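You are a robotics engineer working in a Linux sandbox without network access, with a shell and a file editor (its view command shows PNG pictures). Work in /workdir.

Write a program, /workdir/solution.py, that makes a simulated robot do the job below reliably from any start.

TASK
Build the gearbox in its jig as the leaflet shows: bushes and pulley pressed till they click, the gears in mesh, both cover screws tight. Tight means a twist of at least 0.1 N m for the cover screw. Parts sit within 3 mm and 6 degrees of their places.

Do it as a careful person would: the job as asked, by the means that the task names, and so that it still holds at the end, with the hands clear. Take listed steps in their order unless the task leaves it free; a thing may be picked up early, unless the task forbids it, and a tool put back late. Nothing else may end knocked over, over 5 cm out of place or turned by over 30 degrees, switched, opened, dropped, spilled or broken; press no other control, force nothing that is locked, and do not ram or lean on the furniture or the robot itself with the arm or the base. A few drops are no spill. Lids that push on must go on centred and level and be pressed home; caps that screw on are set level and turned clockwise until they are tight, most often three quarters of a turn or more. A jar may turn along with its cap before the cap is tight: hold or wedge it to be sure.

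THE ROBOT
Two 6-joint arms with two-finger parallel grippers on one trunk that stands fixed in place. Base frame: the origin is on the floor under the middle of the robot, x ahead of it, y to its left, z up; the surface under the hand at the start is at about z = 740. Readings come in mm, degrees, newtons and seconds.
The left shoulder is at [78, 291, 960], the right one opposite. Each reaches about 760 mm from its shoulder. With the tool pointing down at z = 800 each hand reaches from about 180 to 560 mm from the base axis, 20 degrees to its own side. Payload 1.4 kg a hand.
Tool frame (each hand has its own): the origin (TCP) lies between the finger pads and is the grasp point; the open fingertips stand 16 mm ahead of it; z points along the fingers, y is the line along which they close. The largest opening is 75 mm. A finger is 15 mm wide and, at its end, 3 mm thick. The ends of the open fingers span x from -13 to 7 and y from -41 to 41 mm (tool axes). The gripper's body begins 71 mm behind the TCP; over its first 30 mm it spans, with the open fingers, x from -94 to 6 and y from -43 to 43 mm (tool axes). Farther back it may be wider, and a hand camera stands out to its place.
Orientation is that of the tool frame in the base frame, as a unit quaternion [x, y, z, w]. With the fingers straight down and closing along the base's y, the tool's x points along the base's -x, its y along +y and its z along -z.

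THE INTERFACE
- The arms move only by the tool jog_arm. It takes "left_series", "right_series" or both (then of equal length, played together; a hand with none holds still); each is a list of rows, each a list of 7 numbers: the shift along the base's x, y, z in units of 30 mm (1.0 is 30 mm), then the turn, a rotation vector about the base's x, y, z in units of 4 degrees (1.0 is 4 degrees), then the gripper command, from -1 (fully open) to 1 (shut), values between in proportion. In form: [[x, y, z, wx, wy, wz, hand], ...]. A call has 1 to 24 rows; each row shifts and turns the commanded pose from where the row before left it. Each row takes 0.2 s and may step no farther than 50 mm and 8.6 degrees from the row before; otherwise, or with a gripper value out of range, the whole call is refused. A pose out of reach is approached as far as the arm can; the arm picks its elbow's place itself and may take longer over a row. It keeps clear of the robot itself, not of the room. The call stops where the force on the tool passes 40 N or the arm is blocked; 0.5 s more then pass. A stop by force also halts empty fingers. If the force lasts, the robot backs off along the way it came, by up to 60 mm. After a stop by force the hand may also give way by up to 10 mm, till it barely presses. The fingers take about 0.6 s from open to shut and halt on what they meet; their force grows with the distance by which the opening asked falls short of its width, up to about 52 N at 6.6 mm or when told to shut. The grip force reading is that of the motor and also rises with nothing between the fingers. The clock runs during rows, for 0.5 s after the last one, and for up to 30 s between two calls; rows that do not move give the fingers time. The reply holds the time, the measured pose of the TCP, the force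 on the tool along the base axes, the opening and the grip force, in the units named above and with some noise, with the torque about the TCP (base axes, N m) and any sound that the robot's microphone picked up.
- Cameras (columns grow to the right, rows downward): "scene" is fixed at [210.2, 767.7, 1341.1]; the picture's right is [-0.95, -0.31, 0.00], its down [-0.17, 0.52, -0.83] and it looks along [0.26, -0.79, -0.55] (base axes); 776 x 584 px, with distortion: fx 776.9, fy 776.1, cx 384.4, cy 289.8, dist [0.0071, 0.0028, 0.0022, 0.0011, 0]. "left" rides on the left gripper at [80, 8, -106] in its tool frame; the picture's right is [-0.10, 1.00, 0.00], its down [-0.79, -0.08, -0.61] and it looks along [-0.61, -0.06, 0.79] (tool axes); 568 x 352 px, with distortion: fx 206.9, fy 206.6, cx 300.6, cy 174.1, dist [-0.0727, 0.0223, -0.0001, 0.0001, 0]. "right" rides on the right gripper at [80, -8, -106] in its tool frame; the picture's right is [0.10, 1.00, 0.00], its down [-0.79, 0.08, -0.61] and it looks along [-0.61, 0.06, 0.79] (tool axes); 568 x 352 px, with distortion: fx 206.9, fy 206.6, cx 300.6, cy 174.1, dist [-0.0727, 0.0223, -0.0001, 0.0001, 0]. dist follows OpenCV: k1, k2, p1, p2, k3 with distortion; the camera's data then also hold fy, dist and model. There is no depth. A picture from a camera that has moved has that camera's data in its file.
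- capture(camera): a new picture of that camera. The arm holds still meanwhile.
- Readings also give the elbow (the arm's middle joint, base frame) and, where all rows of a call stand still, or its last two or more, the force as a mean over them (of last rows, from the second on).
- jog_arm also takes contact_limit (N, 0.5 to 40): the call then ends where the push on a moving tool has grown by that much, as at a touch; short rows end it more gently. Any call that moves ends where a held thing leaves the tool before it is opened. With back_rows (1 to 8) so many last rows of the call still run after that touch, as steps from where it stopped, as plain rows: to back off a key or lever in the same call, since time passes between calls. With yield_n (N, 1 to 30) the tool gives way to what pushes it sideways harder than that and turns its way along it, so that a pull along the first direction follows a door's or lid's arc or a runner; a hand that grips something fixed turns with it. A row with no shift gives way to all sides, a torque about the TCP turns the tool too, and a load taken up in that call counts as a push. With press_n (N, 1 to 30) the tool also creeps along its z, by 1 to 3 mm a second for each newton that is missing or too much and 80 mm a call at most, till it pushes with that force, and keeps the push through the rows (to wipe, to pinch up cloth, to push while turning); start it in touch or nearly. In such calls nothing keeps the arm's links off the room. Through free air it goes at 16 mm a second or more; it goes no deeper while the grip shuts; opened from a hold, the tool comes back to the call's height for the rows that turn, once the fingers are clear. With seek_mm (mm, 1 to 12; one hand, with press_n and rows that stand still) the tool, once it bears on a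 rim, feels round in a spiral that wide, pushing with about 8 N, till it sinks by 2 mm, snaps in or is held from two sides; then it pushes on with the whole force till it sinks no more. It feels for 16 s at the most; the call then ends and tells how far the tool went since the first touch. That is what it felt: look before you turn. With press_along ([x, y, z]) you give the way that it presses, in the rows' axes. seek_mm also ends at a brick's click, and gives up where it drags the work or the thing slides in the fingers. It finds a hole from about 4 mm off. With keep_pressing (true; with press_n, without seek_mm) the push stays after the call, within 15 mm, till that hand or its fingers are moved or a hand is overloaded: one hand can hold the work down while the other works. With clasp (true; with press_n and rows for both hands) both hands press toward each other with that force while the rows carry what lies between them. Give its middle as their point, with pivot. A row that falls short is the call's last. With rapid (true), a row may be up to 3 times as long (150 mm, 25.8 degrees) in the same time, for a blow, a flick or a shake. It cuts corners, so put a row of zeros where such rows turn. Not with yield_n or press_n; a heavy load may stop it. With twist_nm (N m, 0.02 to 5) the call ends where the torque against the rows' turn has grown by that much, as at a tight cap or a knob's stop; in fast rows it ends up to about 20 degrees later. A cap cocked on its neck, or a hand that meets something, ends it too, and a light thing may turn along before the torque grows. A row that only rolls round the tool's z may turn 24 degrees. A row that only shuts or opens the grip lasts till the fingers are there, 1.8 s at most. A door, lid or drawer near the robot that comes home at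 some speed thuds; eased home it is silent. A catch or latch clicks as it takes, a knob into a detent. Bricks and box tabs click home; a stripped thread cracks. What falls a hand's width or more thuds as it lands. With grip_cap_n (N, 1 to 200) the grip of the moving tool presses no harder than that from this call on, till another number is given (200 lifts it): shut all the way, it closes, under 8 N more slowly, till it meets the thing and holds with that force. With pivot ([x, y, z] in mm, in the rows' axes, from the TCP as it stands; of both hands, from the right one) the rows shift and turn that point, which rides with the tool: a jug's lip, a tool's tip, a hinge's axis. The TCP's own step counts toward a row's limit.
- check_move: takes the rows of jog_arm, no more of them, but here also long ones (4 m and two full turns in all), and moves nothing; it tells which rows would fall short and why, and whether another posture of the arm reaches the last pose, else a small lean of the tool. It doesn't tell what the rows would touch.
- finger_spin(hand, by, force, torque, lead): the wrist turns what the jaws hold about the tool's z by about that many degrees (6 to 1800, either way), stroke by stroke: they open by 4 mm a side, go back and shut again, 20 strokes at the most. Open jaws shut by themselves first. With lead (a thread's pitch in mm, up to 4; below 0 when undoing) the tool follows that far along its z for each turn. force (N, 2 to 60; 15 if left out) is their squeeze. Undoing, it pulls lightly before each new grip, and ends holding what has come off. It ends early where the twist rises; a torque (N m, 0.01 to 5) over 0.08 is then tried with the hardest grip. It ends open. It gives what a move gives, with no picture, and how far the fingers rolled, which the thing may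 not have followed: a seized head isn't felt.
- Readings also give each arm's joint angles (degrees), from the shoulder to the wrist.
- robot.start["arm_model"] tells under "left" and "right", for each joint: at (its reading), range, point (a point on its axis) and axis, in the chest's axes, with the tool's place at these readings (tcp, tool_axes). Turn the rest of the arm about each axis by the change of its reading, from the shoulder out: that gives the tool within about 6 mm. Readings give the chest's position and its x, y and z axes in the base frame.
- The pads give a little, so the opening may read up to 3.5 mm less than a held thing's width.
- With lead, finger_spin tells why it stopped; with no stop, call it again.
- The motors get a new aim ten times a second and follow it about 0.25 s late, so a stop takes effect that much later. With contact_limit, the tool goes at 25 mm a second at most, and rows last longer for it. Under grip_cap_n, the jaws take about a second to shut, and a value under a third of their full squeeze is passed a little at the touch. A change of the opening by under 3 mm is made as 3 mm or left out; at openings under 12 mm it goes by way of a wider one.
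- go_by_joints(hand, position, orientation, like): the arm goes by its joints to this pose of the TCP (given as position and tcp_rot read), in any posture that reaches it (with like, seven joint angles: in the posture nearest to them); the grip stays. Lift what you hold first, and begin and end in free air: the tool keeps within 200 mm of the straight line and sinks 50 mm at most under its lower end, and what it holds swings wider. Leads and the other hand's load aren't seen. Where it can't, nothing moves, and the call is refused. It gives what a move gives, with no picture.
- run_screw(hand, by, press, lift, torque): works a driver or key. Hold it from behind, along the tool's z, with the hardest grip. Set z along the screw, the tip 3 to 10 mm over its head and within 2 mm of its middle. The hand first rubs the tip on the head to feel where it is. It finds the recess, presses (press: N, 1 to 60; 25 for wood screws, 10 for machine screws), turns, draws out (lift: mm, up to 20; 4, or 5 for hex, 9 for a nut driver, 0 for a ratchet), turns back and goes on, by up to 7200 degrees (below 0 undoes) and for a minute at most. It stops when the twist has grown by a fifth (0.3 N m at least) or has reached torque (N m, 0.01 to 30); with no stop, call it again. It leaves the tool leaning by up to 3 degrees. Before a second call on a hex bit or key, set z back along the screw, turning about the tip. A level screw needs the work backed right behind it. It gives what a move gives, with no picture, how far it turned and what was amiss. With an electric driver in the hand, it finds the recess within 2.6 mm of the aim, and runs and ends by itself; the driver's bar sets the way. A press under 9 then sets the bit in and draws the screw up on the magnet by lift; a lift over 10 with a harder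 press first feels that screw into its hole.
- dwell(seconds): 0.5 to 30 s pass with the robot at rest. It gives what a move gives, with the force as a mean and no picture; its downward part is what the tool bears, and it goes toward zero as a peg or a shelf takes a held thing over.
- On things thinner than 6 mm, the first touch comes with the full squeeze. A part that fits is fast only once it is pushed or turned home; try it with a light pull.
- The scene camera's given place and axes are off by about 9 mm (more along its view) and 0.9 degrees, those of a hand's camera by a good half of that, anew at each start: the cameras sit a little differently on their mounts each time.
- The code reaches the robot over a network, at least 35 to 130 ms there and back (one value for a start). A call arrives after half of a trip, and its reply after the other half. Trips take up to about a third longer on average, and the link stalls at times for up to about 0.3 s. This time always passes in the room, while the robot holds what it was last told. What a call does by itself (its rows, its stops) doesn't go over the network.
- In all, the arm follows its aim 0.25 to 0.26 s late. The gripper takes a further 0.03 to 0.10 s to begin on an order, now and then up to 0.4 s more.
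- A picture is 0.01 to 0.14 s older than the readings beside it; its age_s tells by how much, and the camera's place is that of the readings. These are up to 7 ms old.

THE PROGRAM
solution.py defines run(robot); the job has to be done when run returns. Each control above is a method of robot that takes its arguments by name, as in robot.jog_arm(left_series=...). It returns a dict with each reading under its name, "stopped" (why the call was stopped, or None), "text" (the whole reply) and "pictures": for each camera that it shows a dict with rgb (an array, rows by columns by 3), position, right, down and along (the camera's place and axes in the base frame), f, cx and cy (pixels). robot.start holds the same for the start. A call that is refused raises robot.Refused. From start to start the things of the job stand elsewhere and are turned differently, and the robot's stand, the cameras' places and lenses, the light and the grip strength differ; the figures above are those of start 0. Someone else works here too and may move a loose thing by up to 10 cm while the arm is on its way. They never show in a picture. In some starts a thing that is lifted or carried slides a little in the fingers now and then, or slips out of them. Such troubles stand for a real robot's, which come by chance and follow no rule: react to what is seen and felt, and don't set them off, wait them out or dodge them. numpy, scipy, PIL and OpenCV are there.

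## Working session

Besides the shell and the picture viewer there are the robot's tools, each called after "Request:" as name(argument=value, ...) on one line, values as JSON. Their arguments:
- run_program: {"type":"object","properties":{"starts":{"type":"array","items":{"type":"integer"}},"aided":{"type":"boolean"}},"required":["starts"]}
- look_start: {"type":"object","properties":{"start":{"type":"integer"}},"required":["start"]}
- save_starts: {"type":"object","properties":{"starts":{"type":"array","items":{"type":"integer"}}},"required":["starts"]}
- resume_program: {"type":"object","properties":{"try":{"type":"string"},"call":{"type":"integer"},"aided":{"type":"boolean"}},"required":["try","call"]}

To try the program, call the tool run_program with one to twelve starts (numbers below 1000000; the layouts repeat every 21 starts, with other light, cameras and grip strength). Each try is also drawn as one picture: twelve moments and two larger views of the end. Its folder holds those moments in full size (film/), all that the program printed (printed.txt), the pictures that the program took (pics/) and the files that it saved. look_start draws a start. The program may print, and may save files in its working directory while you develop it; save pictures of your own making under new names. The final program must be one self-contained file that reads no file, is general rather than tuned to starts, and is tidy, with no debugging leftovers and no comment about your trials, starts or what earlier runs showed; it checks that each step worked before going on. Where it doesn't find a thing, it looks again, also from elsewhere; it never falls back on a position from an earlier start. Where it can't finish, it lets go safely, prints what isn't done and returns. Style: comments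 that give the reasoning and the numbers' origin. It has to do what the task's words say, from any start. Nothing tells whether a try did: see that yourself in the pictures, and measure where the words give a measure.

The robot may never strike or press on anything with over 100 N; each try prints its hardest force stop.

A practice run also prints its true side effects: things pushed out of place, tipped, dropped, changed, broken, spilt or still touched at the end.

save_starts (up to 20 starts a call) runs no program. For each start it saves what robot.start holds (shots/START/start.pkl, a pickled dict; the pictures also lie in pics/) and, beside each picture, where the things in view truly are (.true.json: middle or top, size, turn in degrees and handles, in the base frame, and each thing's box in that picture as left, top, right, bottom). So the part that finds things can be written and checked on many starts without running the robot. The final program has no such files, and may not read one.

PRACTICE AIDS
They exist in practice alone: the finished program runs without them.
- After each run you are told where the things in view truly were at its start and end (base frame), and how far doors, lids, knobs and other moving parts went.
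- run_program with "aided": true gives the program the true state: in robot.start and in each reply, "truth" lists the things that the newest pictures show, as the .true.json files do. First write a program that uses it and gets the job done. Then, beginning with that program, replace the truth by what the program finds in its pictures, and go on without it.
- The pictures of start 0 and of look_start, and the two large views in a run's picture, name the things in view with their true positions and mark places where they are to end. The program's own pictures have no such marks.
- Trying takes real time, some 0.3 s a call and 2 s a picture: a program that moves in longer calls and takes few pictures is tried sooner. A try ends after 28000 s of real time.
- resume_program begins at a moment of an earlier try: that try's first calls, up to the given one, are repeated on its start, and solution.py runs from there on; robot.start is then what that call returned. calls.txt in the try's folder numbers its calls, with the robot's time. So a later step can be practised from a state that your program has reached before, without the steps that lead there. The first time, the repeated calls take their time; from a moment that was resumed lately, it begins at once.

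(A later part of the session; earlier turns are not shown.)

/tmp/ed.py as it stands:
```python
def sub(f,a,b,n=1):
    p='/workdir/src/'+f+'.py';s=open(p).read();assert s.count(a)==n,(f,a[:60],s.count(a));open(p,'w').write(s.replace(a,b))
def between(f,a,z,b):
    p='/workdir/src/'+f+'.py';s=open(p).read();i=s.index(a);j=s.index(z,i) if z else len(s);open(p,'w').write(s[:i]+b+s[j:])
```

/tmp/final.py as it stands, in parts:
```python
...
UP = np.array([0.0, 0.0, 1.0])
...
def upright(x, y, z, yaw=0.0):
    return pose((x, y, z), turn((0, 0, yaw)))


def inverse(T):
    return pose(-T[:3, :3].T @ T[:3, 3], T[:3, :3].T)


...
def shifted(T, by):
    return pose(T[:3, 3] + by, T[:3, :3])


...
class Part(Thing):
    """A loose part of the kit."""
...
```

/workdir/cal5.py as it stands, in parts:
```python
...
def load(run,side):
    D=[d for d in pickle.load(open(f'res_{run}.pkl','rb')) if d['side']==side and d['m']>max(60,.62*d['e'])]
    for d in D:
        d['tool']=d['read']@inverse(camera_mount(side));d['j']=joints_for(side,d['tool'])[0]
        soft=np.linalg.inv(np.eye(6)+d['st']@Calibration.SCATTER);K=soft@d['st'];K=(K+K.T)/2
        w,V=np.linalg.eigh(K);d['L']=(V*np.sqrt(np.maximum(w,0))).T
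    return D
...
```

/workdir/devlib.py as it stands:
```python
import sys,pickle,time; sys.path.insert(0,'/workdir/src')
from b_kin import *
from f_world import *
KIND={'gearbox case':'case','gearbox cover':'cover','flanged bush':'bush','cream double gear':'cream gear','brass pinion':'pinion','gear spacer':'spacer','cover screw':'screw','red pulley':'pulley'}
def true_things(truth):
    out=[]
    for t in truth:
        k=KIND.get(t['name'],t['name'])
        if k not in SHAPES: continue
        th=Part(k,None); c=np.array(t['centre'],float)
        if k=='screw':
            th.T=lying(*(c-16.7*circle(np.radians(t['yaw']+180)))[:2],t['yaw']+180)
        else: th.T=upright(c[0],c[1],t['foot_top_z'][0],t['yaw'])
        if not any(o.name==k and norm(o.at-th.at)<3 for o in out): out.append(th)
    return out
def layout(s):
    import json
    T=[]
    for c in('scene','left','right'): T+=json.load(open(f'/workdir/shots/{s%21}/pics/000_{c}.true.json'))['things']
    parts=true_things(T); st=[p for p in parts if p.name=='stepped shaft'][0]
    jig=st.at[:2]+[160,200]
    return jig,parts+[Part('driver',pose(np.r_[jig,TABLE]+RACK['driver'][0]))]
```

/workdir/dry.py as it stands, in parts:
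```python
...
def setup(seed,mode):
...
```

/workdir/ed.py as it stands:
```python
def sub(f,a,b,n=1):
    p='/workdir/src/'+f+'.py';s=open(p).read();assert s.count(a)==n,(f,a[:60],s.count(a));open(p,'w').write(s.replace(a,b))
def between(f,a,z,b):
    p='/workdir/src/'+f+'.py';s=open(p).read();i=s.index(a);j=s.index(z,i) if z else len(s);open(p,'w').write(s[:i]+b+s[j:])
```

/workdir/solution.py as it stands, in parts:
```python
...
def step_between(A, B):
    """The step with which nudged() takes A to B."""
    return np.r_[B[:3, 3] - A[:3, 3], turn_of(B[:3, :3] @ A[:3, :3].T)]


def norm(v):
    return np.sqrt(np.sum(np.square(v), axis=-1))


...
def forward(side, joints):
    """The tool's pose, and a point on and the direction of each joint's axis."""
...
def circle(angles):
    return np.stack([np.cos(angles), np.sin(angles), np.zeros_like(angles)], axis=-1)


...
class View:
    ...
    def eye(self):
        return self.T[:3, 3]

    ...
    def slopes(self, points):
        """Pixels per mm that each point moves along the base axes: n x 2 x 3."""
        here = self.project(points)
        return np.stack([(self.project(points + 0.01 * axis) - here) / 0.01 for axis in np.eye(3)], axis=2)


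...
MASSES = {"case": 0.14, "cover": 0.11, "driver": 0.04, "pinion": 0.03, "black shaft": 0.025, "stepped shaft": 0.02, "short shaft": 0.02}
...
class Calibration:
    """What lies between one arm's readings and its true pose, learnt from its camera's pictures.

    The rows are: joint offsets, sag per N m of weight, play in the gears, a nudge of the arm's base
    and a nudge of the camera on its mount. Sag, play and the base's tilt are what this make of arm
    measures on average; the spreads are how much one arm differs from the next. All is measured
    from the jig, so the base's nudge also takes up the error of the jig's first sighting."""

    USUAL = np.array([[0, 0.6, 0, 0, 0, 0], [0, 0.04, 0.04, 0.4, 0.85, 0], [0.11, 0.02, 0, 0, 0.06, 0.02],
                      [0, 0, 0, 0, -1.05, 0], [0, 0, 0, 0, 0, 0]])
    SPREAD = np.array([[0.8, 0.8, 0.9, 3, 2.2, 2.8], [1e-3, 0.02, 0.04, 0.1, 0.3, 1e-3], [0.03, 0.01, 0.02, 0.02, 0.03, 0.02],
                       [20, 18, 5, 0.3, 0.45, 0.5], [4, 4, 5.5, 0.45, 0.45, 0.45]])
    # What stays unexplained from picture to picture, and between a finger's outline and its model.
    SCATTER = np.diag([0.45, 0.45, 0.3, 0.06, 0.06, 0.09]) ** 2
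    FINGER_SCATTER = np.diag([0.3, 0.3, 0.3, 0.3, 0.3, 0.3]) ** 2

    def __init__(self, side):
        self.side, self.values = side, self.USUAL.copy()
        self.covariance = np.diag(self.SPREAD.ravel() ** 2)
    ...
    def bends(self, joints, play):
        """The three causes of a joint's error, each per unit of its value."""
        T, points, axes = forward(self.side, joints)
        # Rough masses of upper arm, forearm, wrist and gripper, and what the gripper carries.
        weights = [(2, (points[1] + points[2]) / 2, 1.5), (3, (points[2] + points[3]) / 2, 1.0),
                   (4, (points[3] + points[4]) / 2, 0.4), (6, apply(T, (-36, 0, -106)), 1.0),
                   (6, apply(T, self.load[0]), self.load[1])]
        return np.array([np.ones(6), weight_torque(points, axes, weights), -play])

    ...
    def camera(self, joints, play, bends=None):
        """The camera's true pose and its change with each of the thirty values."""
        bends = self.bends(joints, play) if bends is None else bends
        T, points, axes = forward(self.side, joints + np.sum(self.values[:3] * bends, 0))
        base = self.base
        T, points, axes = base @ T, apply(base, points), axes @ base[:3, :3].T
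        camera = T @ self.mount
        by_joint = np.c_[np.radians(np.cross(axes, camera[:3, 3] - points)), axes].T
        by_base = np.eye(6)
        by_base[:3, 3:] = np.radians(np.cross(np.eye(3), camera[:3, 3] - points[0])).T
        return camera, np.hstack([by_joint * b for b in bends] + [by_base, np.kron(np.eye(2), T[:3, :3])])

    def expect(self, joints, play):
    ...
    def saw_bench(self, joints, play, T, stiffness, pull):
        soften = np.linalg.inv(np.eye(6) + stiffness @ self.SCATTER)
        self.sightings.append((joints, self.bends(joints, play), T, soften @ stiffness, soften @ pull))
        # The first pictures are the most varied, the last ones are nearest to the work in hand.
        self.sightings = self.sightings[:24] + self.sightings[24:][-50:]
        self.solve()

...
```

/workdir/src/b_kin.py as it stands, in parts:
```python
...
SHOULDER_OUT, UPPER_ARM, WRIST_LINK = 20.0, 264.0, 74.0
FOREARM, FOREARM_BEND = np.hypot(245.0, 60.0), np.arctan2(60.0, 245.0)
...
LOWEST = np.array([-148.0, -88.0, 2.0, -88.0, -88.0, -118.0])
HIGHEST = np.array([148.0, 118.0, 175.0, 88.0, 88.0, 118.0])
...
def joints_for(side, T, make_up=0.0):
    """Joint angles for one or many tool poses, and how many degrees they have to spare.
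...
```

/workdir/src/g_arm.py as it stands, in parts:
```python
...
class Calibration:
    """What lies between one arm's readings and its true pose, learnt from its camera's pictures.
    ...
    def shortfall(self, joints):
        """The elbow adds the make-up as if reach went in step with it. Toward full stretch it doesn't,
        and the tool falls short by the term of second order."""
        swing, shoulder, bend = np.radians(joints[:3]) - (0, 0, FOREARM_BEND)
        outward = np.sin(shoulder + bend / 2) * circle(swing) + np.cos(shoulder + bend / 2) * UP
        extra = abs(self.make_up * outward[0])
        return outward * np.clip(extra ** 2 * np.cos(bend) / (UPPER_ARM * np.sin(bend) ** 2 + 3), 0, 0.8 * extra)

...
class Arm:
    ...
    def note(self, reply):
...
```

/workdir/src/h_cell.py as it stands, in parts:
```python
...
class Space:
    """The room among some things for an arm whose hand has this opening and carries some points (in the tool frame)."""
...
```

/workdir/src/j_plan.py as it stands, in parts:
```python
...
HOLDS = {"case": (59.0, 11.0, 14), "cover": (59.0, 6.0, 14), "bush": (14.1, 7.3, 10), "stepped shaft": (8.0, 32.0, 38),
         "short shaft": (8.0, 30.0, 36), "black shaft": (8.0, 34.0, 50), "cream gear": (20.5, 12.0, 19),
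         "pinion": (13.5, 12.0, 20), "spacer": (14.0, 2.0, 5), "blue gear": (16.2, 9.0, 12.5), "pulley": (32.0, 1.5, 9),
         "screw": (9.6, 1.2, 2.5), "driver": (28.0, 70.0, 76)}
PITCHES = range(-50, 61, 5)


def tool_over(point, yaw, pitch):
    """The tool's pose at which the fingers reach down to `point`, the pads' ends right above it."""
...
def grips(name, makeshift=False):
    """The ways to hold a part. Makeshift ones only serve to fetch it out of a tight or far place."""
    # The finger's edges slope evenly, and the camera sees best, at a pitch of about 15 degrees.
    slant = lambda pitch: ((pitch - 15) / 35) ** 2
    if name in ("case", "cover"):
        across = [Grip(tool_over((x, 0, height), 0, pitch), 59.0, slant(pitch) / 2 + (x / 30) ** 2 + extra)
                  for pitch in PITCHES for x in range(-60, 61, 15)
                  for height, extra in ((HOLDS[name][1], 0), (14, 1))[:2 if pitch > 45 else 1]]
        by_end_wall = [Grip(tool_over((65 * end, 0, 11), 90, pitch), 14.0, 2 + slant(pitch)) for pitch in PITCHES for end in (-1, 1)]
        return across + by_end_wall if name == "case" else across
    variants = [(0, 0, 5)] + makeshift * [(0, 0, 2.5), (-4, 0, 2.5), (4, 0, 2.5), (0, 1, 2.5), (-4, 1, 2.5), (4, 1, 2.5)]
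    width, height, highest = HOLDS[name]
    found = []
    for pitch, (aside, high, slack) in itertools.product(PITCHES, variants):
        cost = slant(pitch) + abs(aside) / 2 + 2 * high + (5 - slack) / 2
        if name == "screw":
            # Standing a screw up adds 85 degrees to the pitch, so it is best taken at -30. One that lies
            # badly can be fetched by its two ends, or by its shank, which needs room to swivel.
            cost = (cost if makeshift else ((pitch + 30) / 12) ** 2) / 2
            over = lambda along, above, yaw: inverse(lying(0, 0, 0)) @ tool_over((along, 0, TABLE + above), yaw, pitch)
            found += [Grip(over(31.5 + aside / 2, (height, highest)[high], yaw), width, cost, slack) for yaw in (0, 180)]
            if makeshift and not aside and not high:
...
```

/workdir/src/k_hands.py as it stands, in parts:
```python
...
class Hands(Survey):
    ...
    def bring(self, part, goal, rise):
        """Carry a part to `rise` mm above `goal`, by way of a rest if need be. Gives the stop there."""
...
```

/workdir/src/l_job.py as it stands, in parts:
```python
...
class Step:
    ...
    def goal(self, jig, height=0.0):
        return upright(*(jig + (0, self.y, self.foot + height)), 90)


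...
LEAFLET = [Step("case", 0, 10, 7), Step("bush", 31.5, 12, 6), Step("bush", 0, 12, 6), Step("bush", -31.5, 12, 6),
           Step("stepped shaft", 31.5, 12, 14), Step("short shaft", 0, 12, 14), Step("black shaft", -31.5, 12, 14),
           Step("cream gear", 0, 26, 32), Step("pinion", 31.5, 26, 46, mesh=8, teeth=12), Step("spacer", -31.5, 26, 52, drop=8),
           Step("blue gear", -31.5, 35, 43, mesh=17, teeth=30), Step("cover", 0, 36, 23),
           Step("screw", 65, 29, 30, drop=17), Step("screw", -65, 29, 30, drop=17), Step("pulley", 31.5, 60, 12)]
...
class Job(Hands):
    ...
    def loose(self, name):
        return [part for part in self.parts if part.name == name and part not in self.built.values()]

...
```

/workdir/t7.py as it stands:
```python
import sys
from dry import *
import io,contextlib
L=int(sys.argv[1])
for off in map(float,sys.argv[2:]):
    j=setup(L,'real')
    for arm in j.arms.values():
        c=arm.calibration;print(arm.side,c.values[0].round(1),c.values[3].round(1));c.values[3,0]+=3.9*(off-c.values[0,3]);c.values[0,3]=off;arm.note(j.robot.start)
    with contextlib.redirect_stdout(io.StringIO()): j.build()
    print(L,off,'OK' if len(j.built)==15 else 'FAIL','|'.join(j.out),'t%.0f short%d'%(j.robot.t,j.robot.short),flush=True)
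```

```bash
cd /workdir && cat > t8.py <<'EOF'
from dry import *
np.set_printoptions(suppress=True,precision=1,linewidth=200)
step=[s for s in LEAFLET if s.name=='cover'][0]
for L in (1,7,10,14,3):
    j=setup(L,'real');j.parts=[p for p in j.parts if p.name=='driver']+[Part(s.name,s.goal(j.jig)) for s in LEAFLET[:LEAFLET.index(step)]]
    cov=Part('cover',step.goal(j.jig));print('L',L,j.jig)
    for arm in j.arms.values():
        arm.calibration.values=Calibration.USUAL.copy()
        res=[]
        for pitch in list(range(-70,-24,5))+list(range(35,81,5)):
            best=None
            for yaw in (0,180):
              for x in range(-70,71,5):
                for h in (6,10,14,17):
                    T=step.goal(j.jig)@upright(0,0,0,yaw)@tool_over((x,0,h),0,pitch)
                    both=np.array([T,shifted(T,step.rise*UP)])
                    jj,sp=joints_for(arm.side,inverse(arm.calibration.base)@both)
                    b=np.radians(jj[:,2])-FOREARM_BEND
                    m=(UPPER_ARM+FOREARM-np.sqrt(UPPER_ARM**2+FOREARM**2+2*UPPER_ARM*FOREARM*np.cos(b))).min()
                    lim=np.minimum(jj-LOWEST,HIGHEST-jj)[:,[0,1,3,4,5]].min()
                    if m>0 and lim>0 and (best is None or m>best[0]):
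                        room=Space(arm,65,j.things).room(T)
                        if room>1: best=(m,x,h,yaw,lim,room,jj[0])
            if best: print(' ',arm.side,pitch,'margin %.0f x %d h %d yaw %d lim %.0f room %.0f'%best[:6],best[6])
EOF
OMP_NUM_THREADS=1 python3 t8.py
```

```text
L 1 [590. -10. 740.]
  left -65 margin 22 x 20 h 17 yaw 0 lim 1 room 3 [-12.1  81.5  47.   28.1 -62.6 117.1]
  left -60 margin 18 x 35 h 17 yaw 0 lim 7 room 5 [-11.   80.6  44.4  37.7 -58.4 111.4]
  left -55 margin 16 x 50 h 17 yaw 0 lim 11 room 11 [-10.   79.8  42.   45.2 -53.9 107.2]
  left -50 margin 13 x 65 h 10 yaw 0 lim 14 room 8 [ -9.2  80.   39.7  50.6 -49.3 104.1]
  left -45 margin 10 x 70 h 6 yaw 0 lim 15 room 5 [ -9.5  79.9  37.5  54.2 -44.4 103.4]
  left -40 margin 7 x 70 h 6 yaw 0 lim 14 room 6 [-10.4  79.8  34.6  58.  -39.4 103.5]
  left -35 margin 3 x 70 h 6 yaw 0 lim 14 room 6 [-11.4  80.5  30.4  62.3 -34.4 103.9]
  left 50 margin 4 x -70 h 6 yaw 180 lim 27 room 6 [-14.1  75.5  34.4  54.8 -48.2 -68.5]
  left 55 margin 11 x -70 h 6 yaw 180 lim 34 room 6 [-12.8  73.7  40.4  49.2 -53.2 -68.2]
  left 60 margin 17 x -70 h 6 yaw 180 lim 30 room 6 [-11.6  72.8  45.1  43.8 -58.2 -67.5]
  left 65 margin 23 x -50 h 10 yaw 180 lim 26 room 4 [-12.6  71.9  49.3  34.5 -62.4 -62. ]
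  right -55 margin 15 x 5 h 17 yaw 180 lim 7 room 1 [  12.6   80.3   41.4   42.    53.3 -111.4]
  right -45 margin 5 x -5 h 14 yaw 180 lim 7 room 1 [  15.2   82.1   31.4   52.8   43.3 -111.1]
  right -40 margin 0 x -5 h 6 yaw 180 lim 7 room 3 [  16.1   85.6   23.    59.3   38.4 -110.7]
  right 50 margin 5 x -55 h 6 yaw 0 lim 27 room 2 [13.6 75.2 35.  55.  48.4 69.2]
  right 55 margin 10 x -40 h 6 yaw 0 lim 35 room 2 [13.9 74.1 39.8 48.1 52.9 66.6]
  right 60 margin 16 x -35 h 10 yaw 0 lim 30 room 1 [13.2 72.7 44.6 42.1 57.7 64.8]
  right 65 margin 22 x -10 h 10 yaw 0 lim 26 room 2 [14.6 72.4 48.8 31.1 61.5 58. ]
L 7 [590. -60. 740.]
  left -65 margin 22 x 70 h 17 yaw 0 lim 1 room 3 [-12.1  81.5  47.   28.1 -62.6 117.1]
  left -60 margin 18 x 70 h 17 yaw 0 lim 4 room 13 [-12.6  80.8  44.2  35.3 -57.9 114.2]
  left -55 margin 15 x 70 h 17 yaw 0 lim 6 room 14 [-13.1  80.4  41.1  41.4 -53.1 112.3]
  left -50 margin 11 x 70 h 10 yaw 0 lim 7 room 8 [-13.9  81.4  37.2  46.5 -48.3 111.1]
  left -45 margin 6 x 70 h 6 yaw 0 lim 8 room 5 [-14.7  82.5  32.4  51.9 -43.4 110.4]
  left -40 margin 1 x 70 h 6 yaw 0 lim 8 room 6 [-15.6  84.5  25.1  58.6 -38.5 110. ]
  left 55 margin 5 x -70 h 6 yaw 180 lim 36 room 6 [-17.9  77.1  34.3  45.8 -51.5 -60.5]
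  left 60 margin 13 x -70 h 6 yaw 180 lim 32 room 6 [-16.7  74.6  42.2  37.5 -56.3 -58.8]
  left 65 margin 21 x -70 h 10 yaw 180 lim 27 room 4 [-15.6  72.8  48.3  29.7 -61.  -56.2]
  right -55 margin 15 x 5 h 17 yaw 180 lim 15 room 1 [   7.4   80.1   41.3   49.2   54.5 -102.7]
  right -45 margin 10 x -5 h 14 yaw 180 lim 14 room 1 [  10.    79.1   37.3   54.7   44.3 -104.1]
  right -40 margin 7 x -5 h 6 yaw 180 lim 14 room 3 [  10.9   80.    34.2   57.8   39.3 -104.2]
  right -35 margin 3 x -5 h 6 yaw 180 lim 14 room 5 [  11.9   80.9   29.5   62.4   34.4 -104.5]
  right 45 margin 3 x -60 h 6 yaw 0 lim 18 room 5 [ 9.3 74.7 33.7 63.4 44.4 76.9]
  right 50 margin 7 x -50 h 6 yaw 0 lim 23 room 4 [ 8.9 73.9 37.4 59.2 49.3 76.2]
  right 55 margin 11 x -25 h 6 yaw 0 lim 30 room 6 [10.2 73.3 41.1 52.4 53.9 72.4]
  right 60 margin 17 x 0 h 6 yaw 0 lim 30 room 6 [11.6 72.8 45.1 43.8 58.2 67.5]
  right 65 margin 23 x 20 h 10 yaw 0 lim 26 room 3 [12.6 71.9 49.3 34.5 62.4 62. ]
L 10 [ 590. -110.  740.]
  left 60 margin 4 x -70 h 6 yaw 180 lim 34 room 6 [-21.5  80.1  31.8  36.3 -54.  -51.4]
  left 65 margin 14 x -70 h 10 yaw 180 lim 30 room 4 [-20.5  76.5  41.8  25.4 -58.4 -48. ]
  right -55 margin 9 x 5 h 17 yaw 180 lim 25 room 1 [  2.   82.8  35.5  60.   55.  -93.5]
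  right -45 margin 10 x -25 h 10 yaw 180 lim 18 room 1 [  6.8  79.2  37.8  57.2  44.7 -99.7]
  right -40 margin 8 x -15 h 6 yaw 180 lim 19 room 4 [  6.7  79.   36.2  60.3  39.8 -98.7]
  right -35 margin 6 x -5 h 6 yaw 180 lim 19 room 5 [  6.7  78.5  34.3  63.6  34.9 -98.1]
  right -30 margin 3 x 0 h 6 yaw 180 lim 15 room 1 [  7.2  78.5  31.8  66.6  29.9 -98.4]
  right -25 margin 1 x 10 h 6 yaw 180 lim 10 room 1 [  7.4  78.8  28.8  70.   24.9 -98.2]
  right 40 margin 1 x -50 h 6 yaw 0 lim 9 room 6 [ 6.6 75.3 30.6 69.6 39.8 81.5]
  right 45 margin 3 x -25 h 6 yaw 0 lim 16 room 6 [ 7.7 74.6 33.9 64.9 44.6 79.1]
  right 50 margin 7 x 0 h 6 yaw 0 lim 23 room 6 [ 8.9 73.9 37.4 59.2 49.3 76.2]
  right 55 margin 11 x 20 h 6 yaw 0 lim 30 room 2 [ 9.7 73.3 41.  53.1 54.  73.3]
  right 60 margin 17 x 55 h 6 yaw 0 lim 30 room 2 [12.1 72.8 45.  43.  58.1 66.6]
  right 65 margin 21 x 45 h 17 yaw 0 lim 25 room 2 [10.  71.2 48.5 40.8 63.4 67.3]
L 14 [ 540. -110.  740.]
  left -35 margin 31 x 70 h 6 yaw 0 lim 0 room 6 [-23.4  68.5  55.1  41.9 -32.2 117.9]
  left -30 margin 23 x 70 h 6 yaw 0 lim 0 room 6 [-24.4  69.5  50.   47.9 -27.5 117.8]
  left -25 margin 14 x 70 h 6 yaw 0 lim 0 room 6 [-25.5  71.5  43.6  54.5 -22.9 117.9]
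  left 40 margin 9 x -70 h 6 yaw 180 lim 34 room 6 [-28.5  70.9  40.4  47.7 -34.8 -54.4]
  left 45 margin 20 x -70 h 6 yaw 180 lim 43 room 6 [-27.2  67.4  49.4  39.4 -39.4 -53.7]
  left 50 margin 31 x -70 h 6 yaw 180 lim 44 room 6 [-26.   65.1  56.3  31.7 -43.9 -52.6]
  left 55 margin 42 x -70 h 6 yaw 180 lim 40 room 6 [-24.7  63.7  62.1  24.  -48.5 -50.9]
  left 60 margin 53 x -70 h 6 yaw 180 lim 35 room 6 [-23.6  62.9  67.2  15.9 -52.9 -48.5]
  left 65 margin 63 x -70 h 10 yaw 180 lim 31 room 4 [-22.5  62.2  71.6   7.5 -57.2 -45.2]
  right -55 margin 60 x 5 h 17 yaw 180 lim 24 room 1 [  2.2  66.5  69.4  42.   55.  -93.8]
  right -45 margin 61 x -25 h 10 yaw 180 lim 17 room 1 [   7.6   63.4   70.4   39.7   44.6 -100.6]
  right -40 margin 58 x -15 h 6 yaw 180 lim 18 room 4 [  7.4  62.6  69.7  42.6  39.7 -99.6]
  right -35 margin 56 x -5 h 6 yaw 180 lim 19 room 5 [  7.3  61.4  68.8  45.7  34.8 -99. ]
  right -30 margin 53 x 0 h 6 yaw 180 lim 19 room 1 [  8.   60.5  67.8  48.1  29.8 -99.2]
  right -25 margin 50 x 10 h 6 yaw 180 lim 19 room 1 [  8.2  59.7  66.8  50.8  24.9 -99. ]
  right 35 margin 47 x -70 h 6 yaw 0 lim 29 room 6 [ 6.6 56.4 66.3 53.8 34.9 81.9]
  right 40 margin 50 x -50 h 6 yaw 0 lim 32 room 6 [ 7.2 56.6 67.4 51.  39.8 80.6]
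  right 45 margin 53 x -25 h 6 yaw 0 lim 36 room 6 [ 8.5 56.9 68.7 47.  44.5 78. ]
  right 50 margin 57 x 0 h 6 yaw 0 lim 39 room 6 [ 9.9 57.3 70.2 41.9 49.2 74.8]
  right 55 margin 62 x 20 h 6 yaw 0 lim 34 room 2 [10.7 57.8 72.  36.3 53.8 71.7]
  right 60 margin 67 x 55 h 6 yaw 0 lim 30 room 2 [13.4 58.4 74.2 26.5 57.6 64.4]
  right 65 margin 72 x 45 h 17 yaw 0 lim 25 room 2 [11.  57.5 76.3 24.8 63.  65.1]
L 3 [540.  90. 740.]
  left -65 margin 61 x 10 h 17 yaw 0 lim 21 room 3 [ -2.8  70.2  69.8  35.1 -64.9  96.6]
  left -60 margin 64 x -5 h 17 yaw 0 lim 18 room 3 [ -5.1  67.5  71.6  33.2 -59.7 100.1]
  left -55 margin 65 x -20 h 17 yaw 0 lim 15 room 3 [ -7.5  65.4  72.1  33.  -54.4 103. ]
  left -50 margin 64 x -20 h 10 yaw 0 lim 15 room 3 [ -8.4  64.8  71.3  35.1 -49.4 102.9]
  left -45 margin 61 x -15 h 6 yaw 0 lim 16 room 3 [ -8.7  63.9  70.5  38.1 -44.5 102.3]
  left -40 margin 58 x 5 h 6 yaw 0 lim 18 room 6 [ -7.4  62.6  69.7  42.6 -39.7  99.6]
  left -35 margin 56 x 25 h 6 yaw 0 lim 20 room 6 [ -6.2  61.4  68.9  46.5 -34.9  97.5]
  left -30 margin 54 x 45 h 6 yaw 0 lim 22 room 6 [ -5.   60.3  68.1  49.7 -30.   95.8]
  left -25 margin 51 x 65 h 6 yaw 0 lim 24 room 6 [ -4.   59.4  67.4  52.4 -25.   94.4]
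  left 35 margin 47 x -70 h 6 yaw 180 lim 30 room 6 [ -8.9  56.5  66.   52.3 -34.7 -79.1]
  left 40 margin 50 x -70 h 6 yaw 180 lim 32 room 6 [ -7.2  56.6  67.4  51.  -39.8 -80.6]
  left 45 margin 53 x -45 h 6 yaw 180 lim 36 room 6 [ -8.5  56.9  68.7  47.  -44.5 -78. ]
  left 50 margin 57 x -20 h 6 yaw 180 lim 39 room 6 [ -9.9  57.3  70.2  41.9 -49.2 -74.8]
  left 55 margin 62 x 5 h 6 yaw 180 lim 34 room 6 [-11.3  57.8  72.   35.5 -53.6 -70.7]
  left 60 margin 67 x 20 h 6 yaw 180 lim 30 room 5 [-11.7  58.3  74.2  29.2 -58.2 -67.4]
  left 65 margin 73 x 45 h 14 yaw 180 lim 26 room 2 [-13.3  58.   76.6  19.9 -62.1 -60.6]
  right 35 margin 6 x -70 h 6 yaw 0 lim 28 room 6 [28.  71.5 37.5 53.7 30.9 56.8]
  right 40 margin 17 x -70 h 6 yaw 0 lim 37 room 1 [26.7 67.5 47.  45.7 35.5 56.6]
  right 45 margin 24 x -65 h 14 yaw 0 lim 43 room 4 [25.8 64.8 52.4 40.  40.  55.4]
  right 50 margin 33 x -55 h 6 yaw 0 lim 44 room 2 [25.5 64.6 57.4 31.7 44.2 53.2]
  right 55 margin 42 x -55 h 17 yaw 0 lim 39 room 1 [24.2 62.1 62.5 25.7 48.7 51.6]
  right 60 margin 49 x -40 h 17 yaw 0 lim 36 room 1 [24.5 62.5 65.4 17.  52.3 47.2]
  right 65 margin 51 x -10 h 10 yaw 0 lim 33 room 2 [26.4 65.5 65.7  5.7 54.6 39.8]
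```

```bash
cd /workdir && cat src/f_world.py
```

```text
from c_shapes import *
# ---------------------------------------------------------------- the kit, the bench and the hands

def sheet(x, y0, y1):
    """A leaflet on its stand, with its foot at x. It is 297 mm high and leans back by 27 degrees."""
    return Block([(x + dx, y, z) for y in (y0, y1) for dx, z in ((0, 0), (135, 265), (193, 0))], UNKNOWN)


def fixtures(jig):
    """The bench and what is screwed to it or belongs to the other kit, placed from the jig's middle."""
    plate = [box((-47.7, 47.7), (-94.8, 94.8), (0, 10), WHITE, 1.4)]
    for a in (-1, 1):
        plate.append(box((-18, 18), (a * 72.3, a * 84.5), (10, 17), BROWN, 0.2))
        for b in (-1, 1):
            plate.append(box((a * 29.8, a * 42), (b * 44, b * 66.1), (10, 17), BROWN, 0.2))
            plate.append(Round(10, 11.7, 3.3, BLACK, at=(a * 40, b * 87)))
    solids = {
        "bench": [box((-238, 500), (-900, 315), (-30, 0), GREEN)],
        "jig": plate,
        "rack": [box((-174.8, -5.2), (-216.8, -183.2), (0, 17.7), BROWN), box((-190, 10), (-210, -190), (0, 4), UNKNOWN)],
        "holder": [box((43.1, 76.9), (-166.9, -133.1), (0, 31.8), BROWN), box((50, 70), (-181, -119), (0, 4), UNKNOWN)],
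        "other kit": [box((-175, -45), (-330, -294), (0, 52), UNKNOWN), box((-175, -45), (-398, -362), (0, 46), UNKNOWN),
                      box((-164, -108), (-322, -302), (50, 130), UNKNOWN), box((-75, -53), (-348, -276), (50, 112), UNKNOWN),
                      box((-165, -55), (-390, -370), (40, 106), UNKNOWN), box((-2, 32), (-390, -327), (0, 11), UNKNOWN),
                      box((5, 25), (-368, -348), (0, 85), UNKNOWN), box((-200, 40), (-720, -405), (0, 44), UNKNOWN),
                      sheet(105, -750, -315)],
        "leaflet": [sheet(95, -300, 270)],          # all the room that it may take, till it has been seen
    }
    return {name: Thing(name, parts, upright(*jig, TABLE)) for name, parts in solids.items()}


def case_solids():
    ends = [box((s * 58, s * 72), (-29.5, 29.5), (0, 26), BLACK, 2.7) for s in (-1, 1)]
    sides = [box((-72, 72), (s * 25.5, s * 29.5), (0, 26), BLACK, 2.7) for s in (-1, 1)]
    return ends + sides + [box((-60, 60), (-26, 26), (0, 8), BLACK)]


SHAPES = {
    "case": case_solids,
    "cover": lambda: [box((-72, 72), (-29.5, 29.5), (0, 23), GLASS, 2.7)],
    "bush": lambda: [Round(0, 5.5, 5.9, BRASS), Round(5.5, 14, 7.05, BRASS, bevel=0.3)],
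    "stepped shaft": lambda: [Round(0, 48, 4, STEEL), Round(48, 60, 3, STEEL)],
    "short shaft": lambda: [Round(0, 46, 4, STEEL)],
    "black shaft": lambda: [Round(0, 66, 4, BLACK)],
    "cream gear": lambda: [Round(0, 7.8, 23.55, CREAM), Round(7.8, 26, 10.2, CREAM)],
    "pinion": lambda: [Round(0, 8.3, 10.3, BRASS), Round(8.3, 26, 6.7, BRASS)],
    "spacer": lambda: [Round(0, 9, 7, RED, bevel=0.3)],
    "blue gear": lambda: [Round(0, 7, 23.55, BLUE), Round(7, 17, 8.1, BLUE)],
    "screw": lambda: [Round(0, 30, 2.4, STEEL), Round(30, 33.3, 4.8, STEEL, bevel=0.8)],
    "pulley": lambda: [Round(0, 2.5, 16, RED), Round(2.5, 7, 15, RED, 12), Round(7, 11.5, 12, RED, 15), Round(11.5, 14, 16, RED)],
    "driver": lambda: [Round(0, 5, 0.8, STEEL, 2.9), Round(5, 47.5, 2.9, STEEL), Round(47.5, 52, 8, RED, 11.7), Round(52, 62, 11.7, RED, 10.7),
                       Round(62, 72, 10.7, RED, 14), Round(72, 98, 14, RED), Round(98, 107.5, 14, RED, 10)],
}

# What stands in the rack and the holder: its place from the jig's middle, and the depth of its hole.
RACK = {"stepped shaft": ((-160, -200, 4), 13.7), "short shaft": ((-125, -200, 4), 13.7), "black shaft": ((-90, -200, 4), 13.7),
        "driver": ((60, -150, 4), 27.8)}

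# Masses in kg from volume and material; the other parts are too light to matter.
MASSES = {"case": 0.14, "cover": 0.11, "driver": 0.04, "pinion": 0.03, "black shaft": 0.025, "stepped shaft": 0.02, "short shaft": 0.02}

# Cross-sections of a finger in the tool frame, measured in pictures from the other hand: z, the x of
# its front and back edges, and how far the inner and the outer face lie from the pad at these edges.
FINGER = ((16, 4.4, -5.3, 0.15, 2.5, 0.15, 1.7), (13.5, 7.2, -8.3, -0.1, 2.3, -0.1, 1.9), (-11, 7.2, -32.5, 0.5, 6.3, 1.3, 3.8),
          (-34, 7.5, -55, 2.5, 14.6, 3.2, 6.2), (-58, 8, -80, 3, 23, 4, 18))


def camera_mount(side):
    """The hand camera's nominal pose in the tool frame, from the robot's description."""
    mirror = 1 if side == "left" else -1
    along = unit(np.array([-0.609, -0.061 * mirror, 0.791]))
    right = unit(np.cross(along, UP))
    return pose((80, 8 * mirror, -106), np.array([right, np.cross(along, right), along]).T)


def finger_solids(opening, material=UNKNOWN):
    solids = []
    for sign in (-1, 1):
        rings = [[(x, sign * (opening / 2 + y), z) for x, y in zip((front, front, back, back), faces)]
                 for z, front, back, *faces in FINGER]
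        solids += [Block(a + b, material) for a, b in zip(rings, rings[1:])]
    return solids


@functools.cache
def hand_solids(side, opening, whole=True):
    mount = camera_mount(side)
    camera = apply(mount, list(itertools.product((-14, 14), (-14, 14), (-28, -0.5))))
    in_view = finger_solids(opening) + [
        box((-94, 8), (-45, 45), (-101, -66), UNKNOWN),
        box((-84, 9), (-opening / 2 - 26, opening / 2 + 26), (-74, -56), UNKNOWN)]
    behind = [Round(-195, -101, 33, UNKNOWN, at=(-44, 0)), Block(camera, UNKNOWN),
              box((-12, 80), (mount[1, 3] - 8, mount[1, 3] + 8), (-150, -118), UNKNOWN)]
    return in_view + behind if whole else in_view


def surface_points(solids, spacing):
    """Points over the solids' faces and on all their corners; spacing(middle of a solid) says how close."""
    points = []
    for solid in solids:
        step, some = spacing(solid.middle), []
        for a, b, c in solid.corners[ConvexHull(solid.corners).simplices]:
            n = int(np.ceil(max(norm(a - b), norm(b - c), norm(a - c)) / step))
            i, j = np.triu_indices(n + 1)
            some.append(a + np.outer(i, b - a) / n + np.outer(n - j, c - a) / n)
        some = np.vstack([solid.corners, *some])
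        first = np.unique(np.rint(some / (0.8 * step)), axis=0, return_index=True)[1]
        points += [some[first], solid.corners[:8 if len(solid.corners) <= 16 else 0]]
    return np.vstack(points)


@functools.cache
def hand_skin(side, opening):
    """Points on a hand, each with the extra room that it needs: none at the fingertips, whose place is known best."""
    points = surface_points(hand_solids(side, opening), lambda middle: 4 if middle[2] > -20 else 8 if middle[2] > -55 else 14)
    return points, np.interp(points[:, 2], (-70, -10), (5, 0))


def gap_to(points, thing, beyond=60.0):
    """For each point, its distance to the thing's nearest solid (a little less near edges),
    or `beyond` where it is farther than that."""
    gap = np.zeros(len(points)) + beyond
    local = apply(inverse(thing.T), points)
    close = np.flatnonzero(np.maximum(thing.low - local, local - thing.high).max(1) < beyond)
    if len(close):
        local = local[close]
        gap[close] = np.min([gap[close]] + [(local @ s.planes[:, :3].T + s.planes[:, 3]).max(1) for s in thing.solids], axis=0)
    return gap


def lying(x, y, yaw):
    """A screw's pose on the bench, its tip at x, y. It rests on tip and head, so it rises by 5 degrees."""
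    return pose((x, y, TABLE + 2.2), turn((0, 0, yaw)) @ turn((0, 85, 0)))


class Part(Thing):
    """A loose part of the kit."""

    def __init__(self, name, T):
        super().__init__(name, SHAPES[name](), T)
        self.skin = surface_points(self.solids, lambda middle: 6 if self.reach > 20 else 4)
        self.oblong = name in ("case", "cover", "screw")
        self.lift = RACK[name][1] + 13 if name in RACK else 20      # how far it must rise to be free
        self.attempts = []                                          # the arm and the tool's pose of each grasp that led nowhere

    @property
    def centre(self):
        return apply(self.T, self.middle)
```

```bash
cd /workdir
cat > e1.py <<'EOF'
from ed import *
sub('g_arm','''    from the jig, so the base's nudge also takes up the error of the jig's first sighting."""

    USUAL = np.array([[0, 0.6, 0, 0, 0, 0], [0, 0.04,''','''    from the jig, so the base's nudge also takes up the error of the jig's first sighting.
    The first joint can't sag, and its place in that row holds a factor on the shortfall."""

    USUAL = np.array([[0, 0.6, 0, 0, 0, 0], [1.1, 0.04,''')
sub('g_arm','[0.8, 0.8, 0.9, 3, 2.2, 2.8], [1e-3, 0.02,','[0.8, 0.8, 0.9, 3, 2.2, 2.8], [0.25, 0.02,')
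sub('g_arm','''        return outward * np.clip(extra ** 2''','''        return self.values[1, 0] * outward * np.clip(extra ** 2''')
sub('g_arm','''        T, points, axes = forward(self.side, joints)
        T, points, axes = base @ shifted(T, -self.shortfall(joints)), apply''','''        (T, points, axes), short = forward(self.side, joints), self.shortfall(joints)
        T, points, axes = base @ shifted(T, -short), apply''')
sub('g_arm','''        return camera, np.hstack([by_joint * b for b in bends] + [by_base, np.kron(np.eye(2), T[:3, :3])])
''','''        slopes = np.hstack([by_joint * b for b in bends] + [by_base, np.kron(np.eye(2), T[:3, :3])])
        slopes[:3, 6] = -short / self.values[1, 0]
        return camera, slopes
''')
EOF
python3 e1.py && cat > cal9.py <<'EOF'
"""replay of the online calibration; prints predicted-minus-seen for far poses"""
from cal6 import *
for arg in sys.argv[1:]:
    run,side=arg.split(':');D=load(run,side)
    for gain,sd in ((0,1e-3),(1,1e-3),(1.1,.25),(1.1,.5)):
        c=Calibration(side);c.USUAL=c.USUAL.copy();c.SPREAD=c.SPREAD.copy();c.USUAL[1,0]=max(gain,1e-3);c.SPREAD[1,0]=sd;c.values=c.USUAL.copy();out=[]
        c.finger_sightings=[(D[-1]['mount'],np.linalg.inv(Calibration.FINGER_SCATTER),np.zeros(6))]
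        for i,d in enumerate(D):
            c.load=(np.array([0,0,20.]),MASSES.get(d['held'],0))
            far=d['j'][2]<48
            if not far and i>24 and i%3: continue
            r=step_between(c.camera(d['j'],np.zeros(6))[0],d['T'])
            if far and i>12 and norm(d['L'][:,:3]@circle(np.radians(d['j'][0])))>1: out.append((d['j'][2],r[:3]@circle(np.radians(d['j'][0]))))
            c.saw_bench(d['j'],np.zeros(6),d['T'],d['st'],d['pull'])
        o=np.array(out);print(arg,gain,sd,'n',len(o),'rms %.2f max %.1f mean %.2f'%(np.sqrt(np.mean(o[:,1]**2)),np.abs(o[:,1]).max(),o[:,1].mean()),'gain %.2f off4 %.1f'%(c.values[1,0],c.values[0,3]),flush=True)
EOF
(OMP_NUM_THREADS=1 timeout 550 python3 cal9.py 035_start16:right 035_start10:right 035_start20:right 035_start9:right 035_start15:left > d0.txt 2>&1 & OMP_NUM_THREADS=1 timeout 550 python3 cal9.py 037_start100:right 035_start7:left 035_start13:right 035_start11:right 035_start16:left > d1.txt 2>&1; wait); cat d0.txt d1.txt
```

```text
035_start16:right 0 0.001 n 48 rms 2.36 max 10.8 mean -0.44 gain 0.00 off4 3.8
035_start16:right 1 0.001 n 48 rms 0.94 max 3.8 mean 0.17 gain 1.00 off4 3.6
035_start16:right 1.1 0.25 n 48 rms 0.92 max 3.9 mean 0.24 gain 1.34 off4 3.6
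035_start16:right 1.1 0.5 n 48 rms 0.93 max 4.1 mean 0.24 gain 1.35 off4 3.6
035_start10:right 0 0.001 n 18 rms 2.64 max 5.5 mean -2.28 gain 0.00 off4 7.3
035_start10:right 1 0.001 n 18 rms 0.82 max 2.4 mean 0.05 gain 1.00 off4 6.2
035_start10:right 1.1 0.25 n 18 rms 0.88 max 2.2 mean 0.30 gain 1.19 off4 6.0
035_start10:right 1.1 0.5 n 18 rms 0.88 max 2.2 mean 0.30 gain 1.19 off4 6.0
035_start20:right 0 0.001 n 24 rms 1.94 max 4.8 mean -1.00 gain 0.00 off4 -2.4
035_start20:right 1 0.001 n 24 rms 1.31 max 5.5 mean 0.03 gain 1.00 off4 -2.5
035_start20:right 1.1 0.25 n 24 rms 1.55 max 6.7 mean -0.18 gain 0.83 off4 -2.5
035_start20:right 1.1 0.5 n 24 rms 1.72 max 7.3 mean -0.21 gain 0.82 off4 -2.5
035_start9:right 0 0.001 n 2 rms 2.67 max 3.8 mean -2.00 gain 0.00 off4 3.5
035_start9:right 1 0.001 n 2 rms 0.75 max 1.0 mean -0.38 gain 1.00 off4 3.3
035_start9:right 1.1 0.25 n 2 rms 0.85 max 1.2 mean -0.43 gain 1.07 off4 3.3
035_start9:right 1.1 0.5 n 2 rms 1.03 max 1.4 mean -0.55 gain 1.06 off4 3.3
035_start15:left 0 0.001 n 10 rms 1.43 max 2.8 mean -0.88 gain 0.00 off4 -4.7
035_start15:left 1 0.001 n 10 rms 1.28 max 3.3 mean 0.56 gain 1.00 off4 -5.1
035_start15:left 1.1 0.25 n 10 rms 1.23 max 3.0 mean 0.26 gain 0.82 off4 -5.0
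035_start15:left 1.1 0.5 n 10 rms 1.23 max 2.9 mean 0.19 gain 0.80 off4 -5.0
037_start100:right 0 0.001 n 12 rms 2.71 max 5.3 mean -2.15 gain 0.00 off4 3.9
037_start100:right 1 0.001 n 12 rms 0.87 max 1.6 mean -0.67 gain 1.00 off4 3.5
037_start100:right 1.1 0.25 n 12 rms 0.47 max 1.0 mean -0.33 gain 1.44 off4 3.4
037_start100:right 1.1 0.5 n 12 rms 0.42 max 0.9 mean -0.29 gain 1.47 off4 3.4
035_start7:left 0 0.001 n 2 rms 1.32 max 1.8 mean -0.70 gain 0.00 off4 -1.9
035_start7:left 1 0.001 n 2 rms 0.93 max 1.2 mean -0.34 gain 1.00 off4 -2.0
035_start7:left 1.1 0.25 n 2 rms 0.88 max 1.1 mean -0.30 gain 1.17 off4 -2.0
035_start7:left 1.1 0.5 n 2 rms 0.87 max 1.1 mean -0.31 gain 1.31 off4 -2.0
035_start13:right 0 0.001 n 6 rms 0.50 max 1.1 mean -0.36 gain 0.00 off4 3.0
035_start13:right 1 0.001 n 6 rms 1.04 max 2.4 mean 0.61 gain 1.00 off4 2.8
035_start13:right 1.1 0.25 n 6 rms 1.20 max 2.8 mean 0.74 gain 0.70 off4 2.9
035_start13:right 1.1 0.5 n 6 rms 1.26 max 2.9 mean 0.76 gain 0.56 off4 2.9
035_start11:right 0 0.001 n 4 rms 0.42 max 0.6 mean 0.40 gain 0.00 off4 -2.0
035_start11:right 1 0.001 n 4 rms 0.92 max 1.1 mean 0.91 gain 1.00 off4 -2.1
035_start11:right 1.1 0.25 n 4 rms 0.77 max 1.0 mean 0.76 gain 0.66 off4 -2.1
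035_start11:right 1.1 0.5 n 4 rms 0.56 max 0.8 mean 0.55 gain 0.22 off4 -2.0
035_start16:left 0 0.001 n 3 rms 0.33 max 0.4 mean -0.28 gain 0.00 off4 2.8
035_start16:left 1 0.001 n 3 rms 0.10 max 0.2 mean 0.02 gain 1.00 off4 2.5
035_start16:left 1.1 0.25 n 3 rms 0.15 max 0.2 mean -0.09 gain 0.74 off4 2.6
035_start16:left 1.1 0.5 n 3 rms 0.23 max 0.3 mean -0.19 gain 0.55 off4 2.6
```

```bash
cd /workdir && cat > e2.py <<'EOF'
from ed import *
sub('g_arm','''    from the jig, so the base's nudge also takes up the error of the jig's first sighting.
    The first joint can't sag, and its place in that row holds a factor on the shortfall."""

    USUAL = np.array([[0, 0.6, 0, 0, 0, 0], [1.1, 0.04,''','''    from the jig, so the base's nudge also takes up the error of the jig's first sighting."""

    USUAL = np.array([[0, 0.6, 0, 0, 0, 0], [0, 0.04,''')
sub('g_arm','[0.8, 0.8, 0.9, 3, 2.2, 2.8], [0.25, 0.02,','[0.8, 0.8, 0.9, 3, 2.2, 2.8], [1e-3, 0.02,')
sub('g_arm','''        return self.values[1, 0] * outward * np.clip(extra ** 2''','''        return outward * np.clip(extra ** 2''')
sub('g_arm','''        (T, points, axes), short = forward(self.side, joints), self.shortfall(joints)
        T, points, axes = base @ shifted(T, -short), apply''','''        T, points, axes = forward(self.side, joints)
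        T, points, axes = base @ shifted(T, -self.shortfall(joints)), apply''')
sub('g_arm','''        slopes = np.hstack([by_joint * b for b in bends] + [by_base, np.kron(np.eye(2), T[:3, :3])])
        slopes[:3, 6] = -short / self.values[1, 0]
        return camera, slopes
''','''        return camera, np.hstack([by_joint * b for b in bends] + [by_base, np.kron(np.eye(2), T[:3, :3])])
''')
# steeper grips
sub('j_plan','''PITCHES = range(-50, 61, 5)
''','''PITCHES = range(-50, 61, 5)
FLAT_PITCHES = (-60, -55, 65, 70, 75)       # for an arm that would otherwise fall short with the cover or the driver
''')
sub('j_plan','''                  for pitch in PITCHES for x in range(-60, 61, 15)
                  for height, extra in ((HOLDS[name][1], 0), (14, 1))[:2 if pitch > 45 else 1]]
''','''                  for pitch in pitches for x in range(-60, 61, 15)
                  for height, extra in ((HOLDS[name][1], 0), (14, 1), (10, 0.5))[:1 + (pitch > 45) + 2 * (pitch in FLAT_PITCHES)]]
''')
sub('j_plan','''    slant = lambda pitch: ((pitch - 15) / 35) ** 2
''','''    slant = lambda pitch: ((pitch - 15) / 35) ** 2 + 4 * (pitch in FLAT_PITCHES)
    pitches = [*PITCHES, *FLAT_PITCHES * (name in ("cover", "driver"))]
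''')
sub('j_plan','itertools.product(PITCHES, variants)','itertools.product(pitches, variants)')
EOF
python3 e2.py && cat > t9.py <<'EOF'
from dry import *
import io,contextlib
step=[s for s in LEAFLET if s.name=='cover'][0]
for L in map(int,sys.argv[1:]):
  for off in (-1,-2.5,-3.5,-5):
    j=setup(L,'real');cov=j.loose('cover')[0];j.parts=[p for p in j.parts if p.name in('driver','screw','pulley','cover')]+[Part(s.name,s.goal(j.jig)) for s in LEAFLET[:LEAFLET.index(step)]]
    for arm in j.arms.values():
        c=arm.calibration;c.values=Calibration.USUAL.copy();c.values[3,0]=3.9*off+1;c.values[0,3]=off;arm.note(j.robot.start)
    t=time.process_time()
    try: j.bring(cov,step.goal(j.jig),step.rise);r='OK'
    except Failed as e: r=str(e)
    print(L,off,r,'|'.join(j.out),'short',j.robot.short,'cpu %.0f'%(time.process_time()-t),flush=True)
EOF
(OMP_NUM_THREADS=1 timeout 550 python3 t9.py 1 2 7 10 > d0.txt 2>&1 & OMP_NUM_THREADS=1 timeout 550 python3 t9.py 16 18 20 > d1.txt 2>&1; wait); cat d0.txt d1.txt
```

```text
1 -1 OK |cov l10^|cov l60~^^ short 0 cpu 15
1 -2.5 OK |RAKE cover 39|dri r60~|cov l10^|cov r65~^^ short 0 cpu 24
1 -3.5 the cover gets no nearer to its place |RAKE cover 39|dri r60~|RAKE cover 20|dri r55|RAKE cover 20|dri r50|RAKE cover 20|dri r45 short 0 cpu 94
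1 -5 the cover gets no nearer to its place |RAKE cover 60|dri r60|RAKE cover 20|dri r55|RAKE cover 20|dri r50|RAKE cover 20|dri r45 short 0 cpu 90
2 -1 OK |cov l60^^ short 0 cpu 2
2 -2.5 OK |cov l15^|cov r65~^^ short 0 cpu 10
2 -3.5 the cover gets no nearer to its place |RAKE cover 20|dri r55~|RAKE cover 20|dri r50|RAKE cover 20|dri r50|RAKE cover 20|dri r45 short 0 cpu 93
2 -5 the cover gets no nearer to its place |RAKE cover 19|dri r60|RAKE cover 20|dri r55|RAKE cover 20|dri r50|RAKE cover 20|dri r45 short 0 cpu 93
7 -1 OK |cov l65^^ short 0 cpu 1
7 -2.5 OK |cov l65^^ short 0 cpu 6
7 -3.5 the cover gets no nearer to its place |RAKE cover 20|dri r50|RAKE cover 20|dri r45|RAKE cover 20|dri r45|RAKE cover 20|dri r45 short 0 cpu 81
16 -1 OK |cov l65^^ short 0 cpu 1
16 -2.5 OK |cov l65^^ short 0 cpu 10
16 -3.5 the cover gets no nearer to its place |RAKE cover 20|dri r50|RAKE cover 20|dri r50|RAKE cover 20|dri r45|RAKE cover 20|dri r45 short 0 cpu 118
16 -5 the cover gets no nearer to its place |RAKE cover 20|dri r55|RAKE cover 20|dri r50|RAKE cover 20|dri r45|RAKE cover 20|dri r45 short 0 cpu 109
18 -1 OK |cov l65^ short 0 cpu 8
18 -2.5 OK |cov l55^|cov r65~^ short 0 cpu 9
18 -3.5 the cover gets no nearer to its place |RAKE cover 39|dri r55|RAKE cover 20|dri r45|RAKE cover 20|dri r45|RAKE cover 20|dri r45 short 0 cpu 69
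18 -5 the cover gets no nearer to its place |RAKE cover 60|dri r55|RAKE cover 19|dri r45|RAKE cover 20|dri r45|RAKE cover 20|dri r45 short 0 cpu 70
20 -1 OK |cov l60^^ short 0 cpu 1
20 -2.5 OK |cov l65^^ short 0 cpu 1
20 -3.5 no hand can take the cover  short 0 cpu 19
20 -5 no hand can take the cover  short 0 cpu 19
```

```bash
cd /workdir && head -3 solution.py && cmp solution.py final_036.py && diff -r -x __pycache__ src src_bak_036 | grep -c '^[<>]'; cat d0.txt d1.txt | cut -c1-150 | tail -5
```

```text
"""Builds the gearbox in its jig.

The hand cameras find the jig and the parts by fitting models of their outlines to the pictures. The same pictures
51
18 -5 the cover gets no nearer to its place |RAKE cover 60|dri r55|RAKE cover 19|dri r45|RAKE cover 20|dri r45|RAKE cover 20|dri r45 short 0 cpu 70
20 -1 OK |cov l60^^ short 0 cpu 1
20 -2.5 OK |cov l65^^ short 0 cpu 1
20 -3.5 no hand can take the cover  short 0 cpu 19
20 -5 no hand can take the cover  short 0 cpu 19
```

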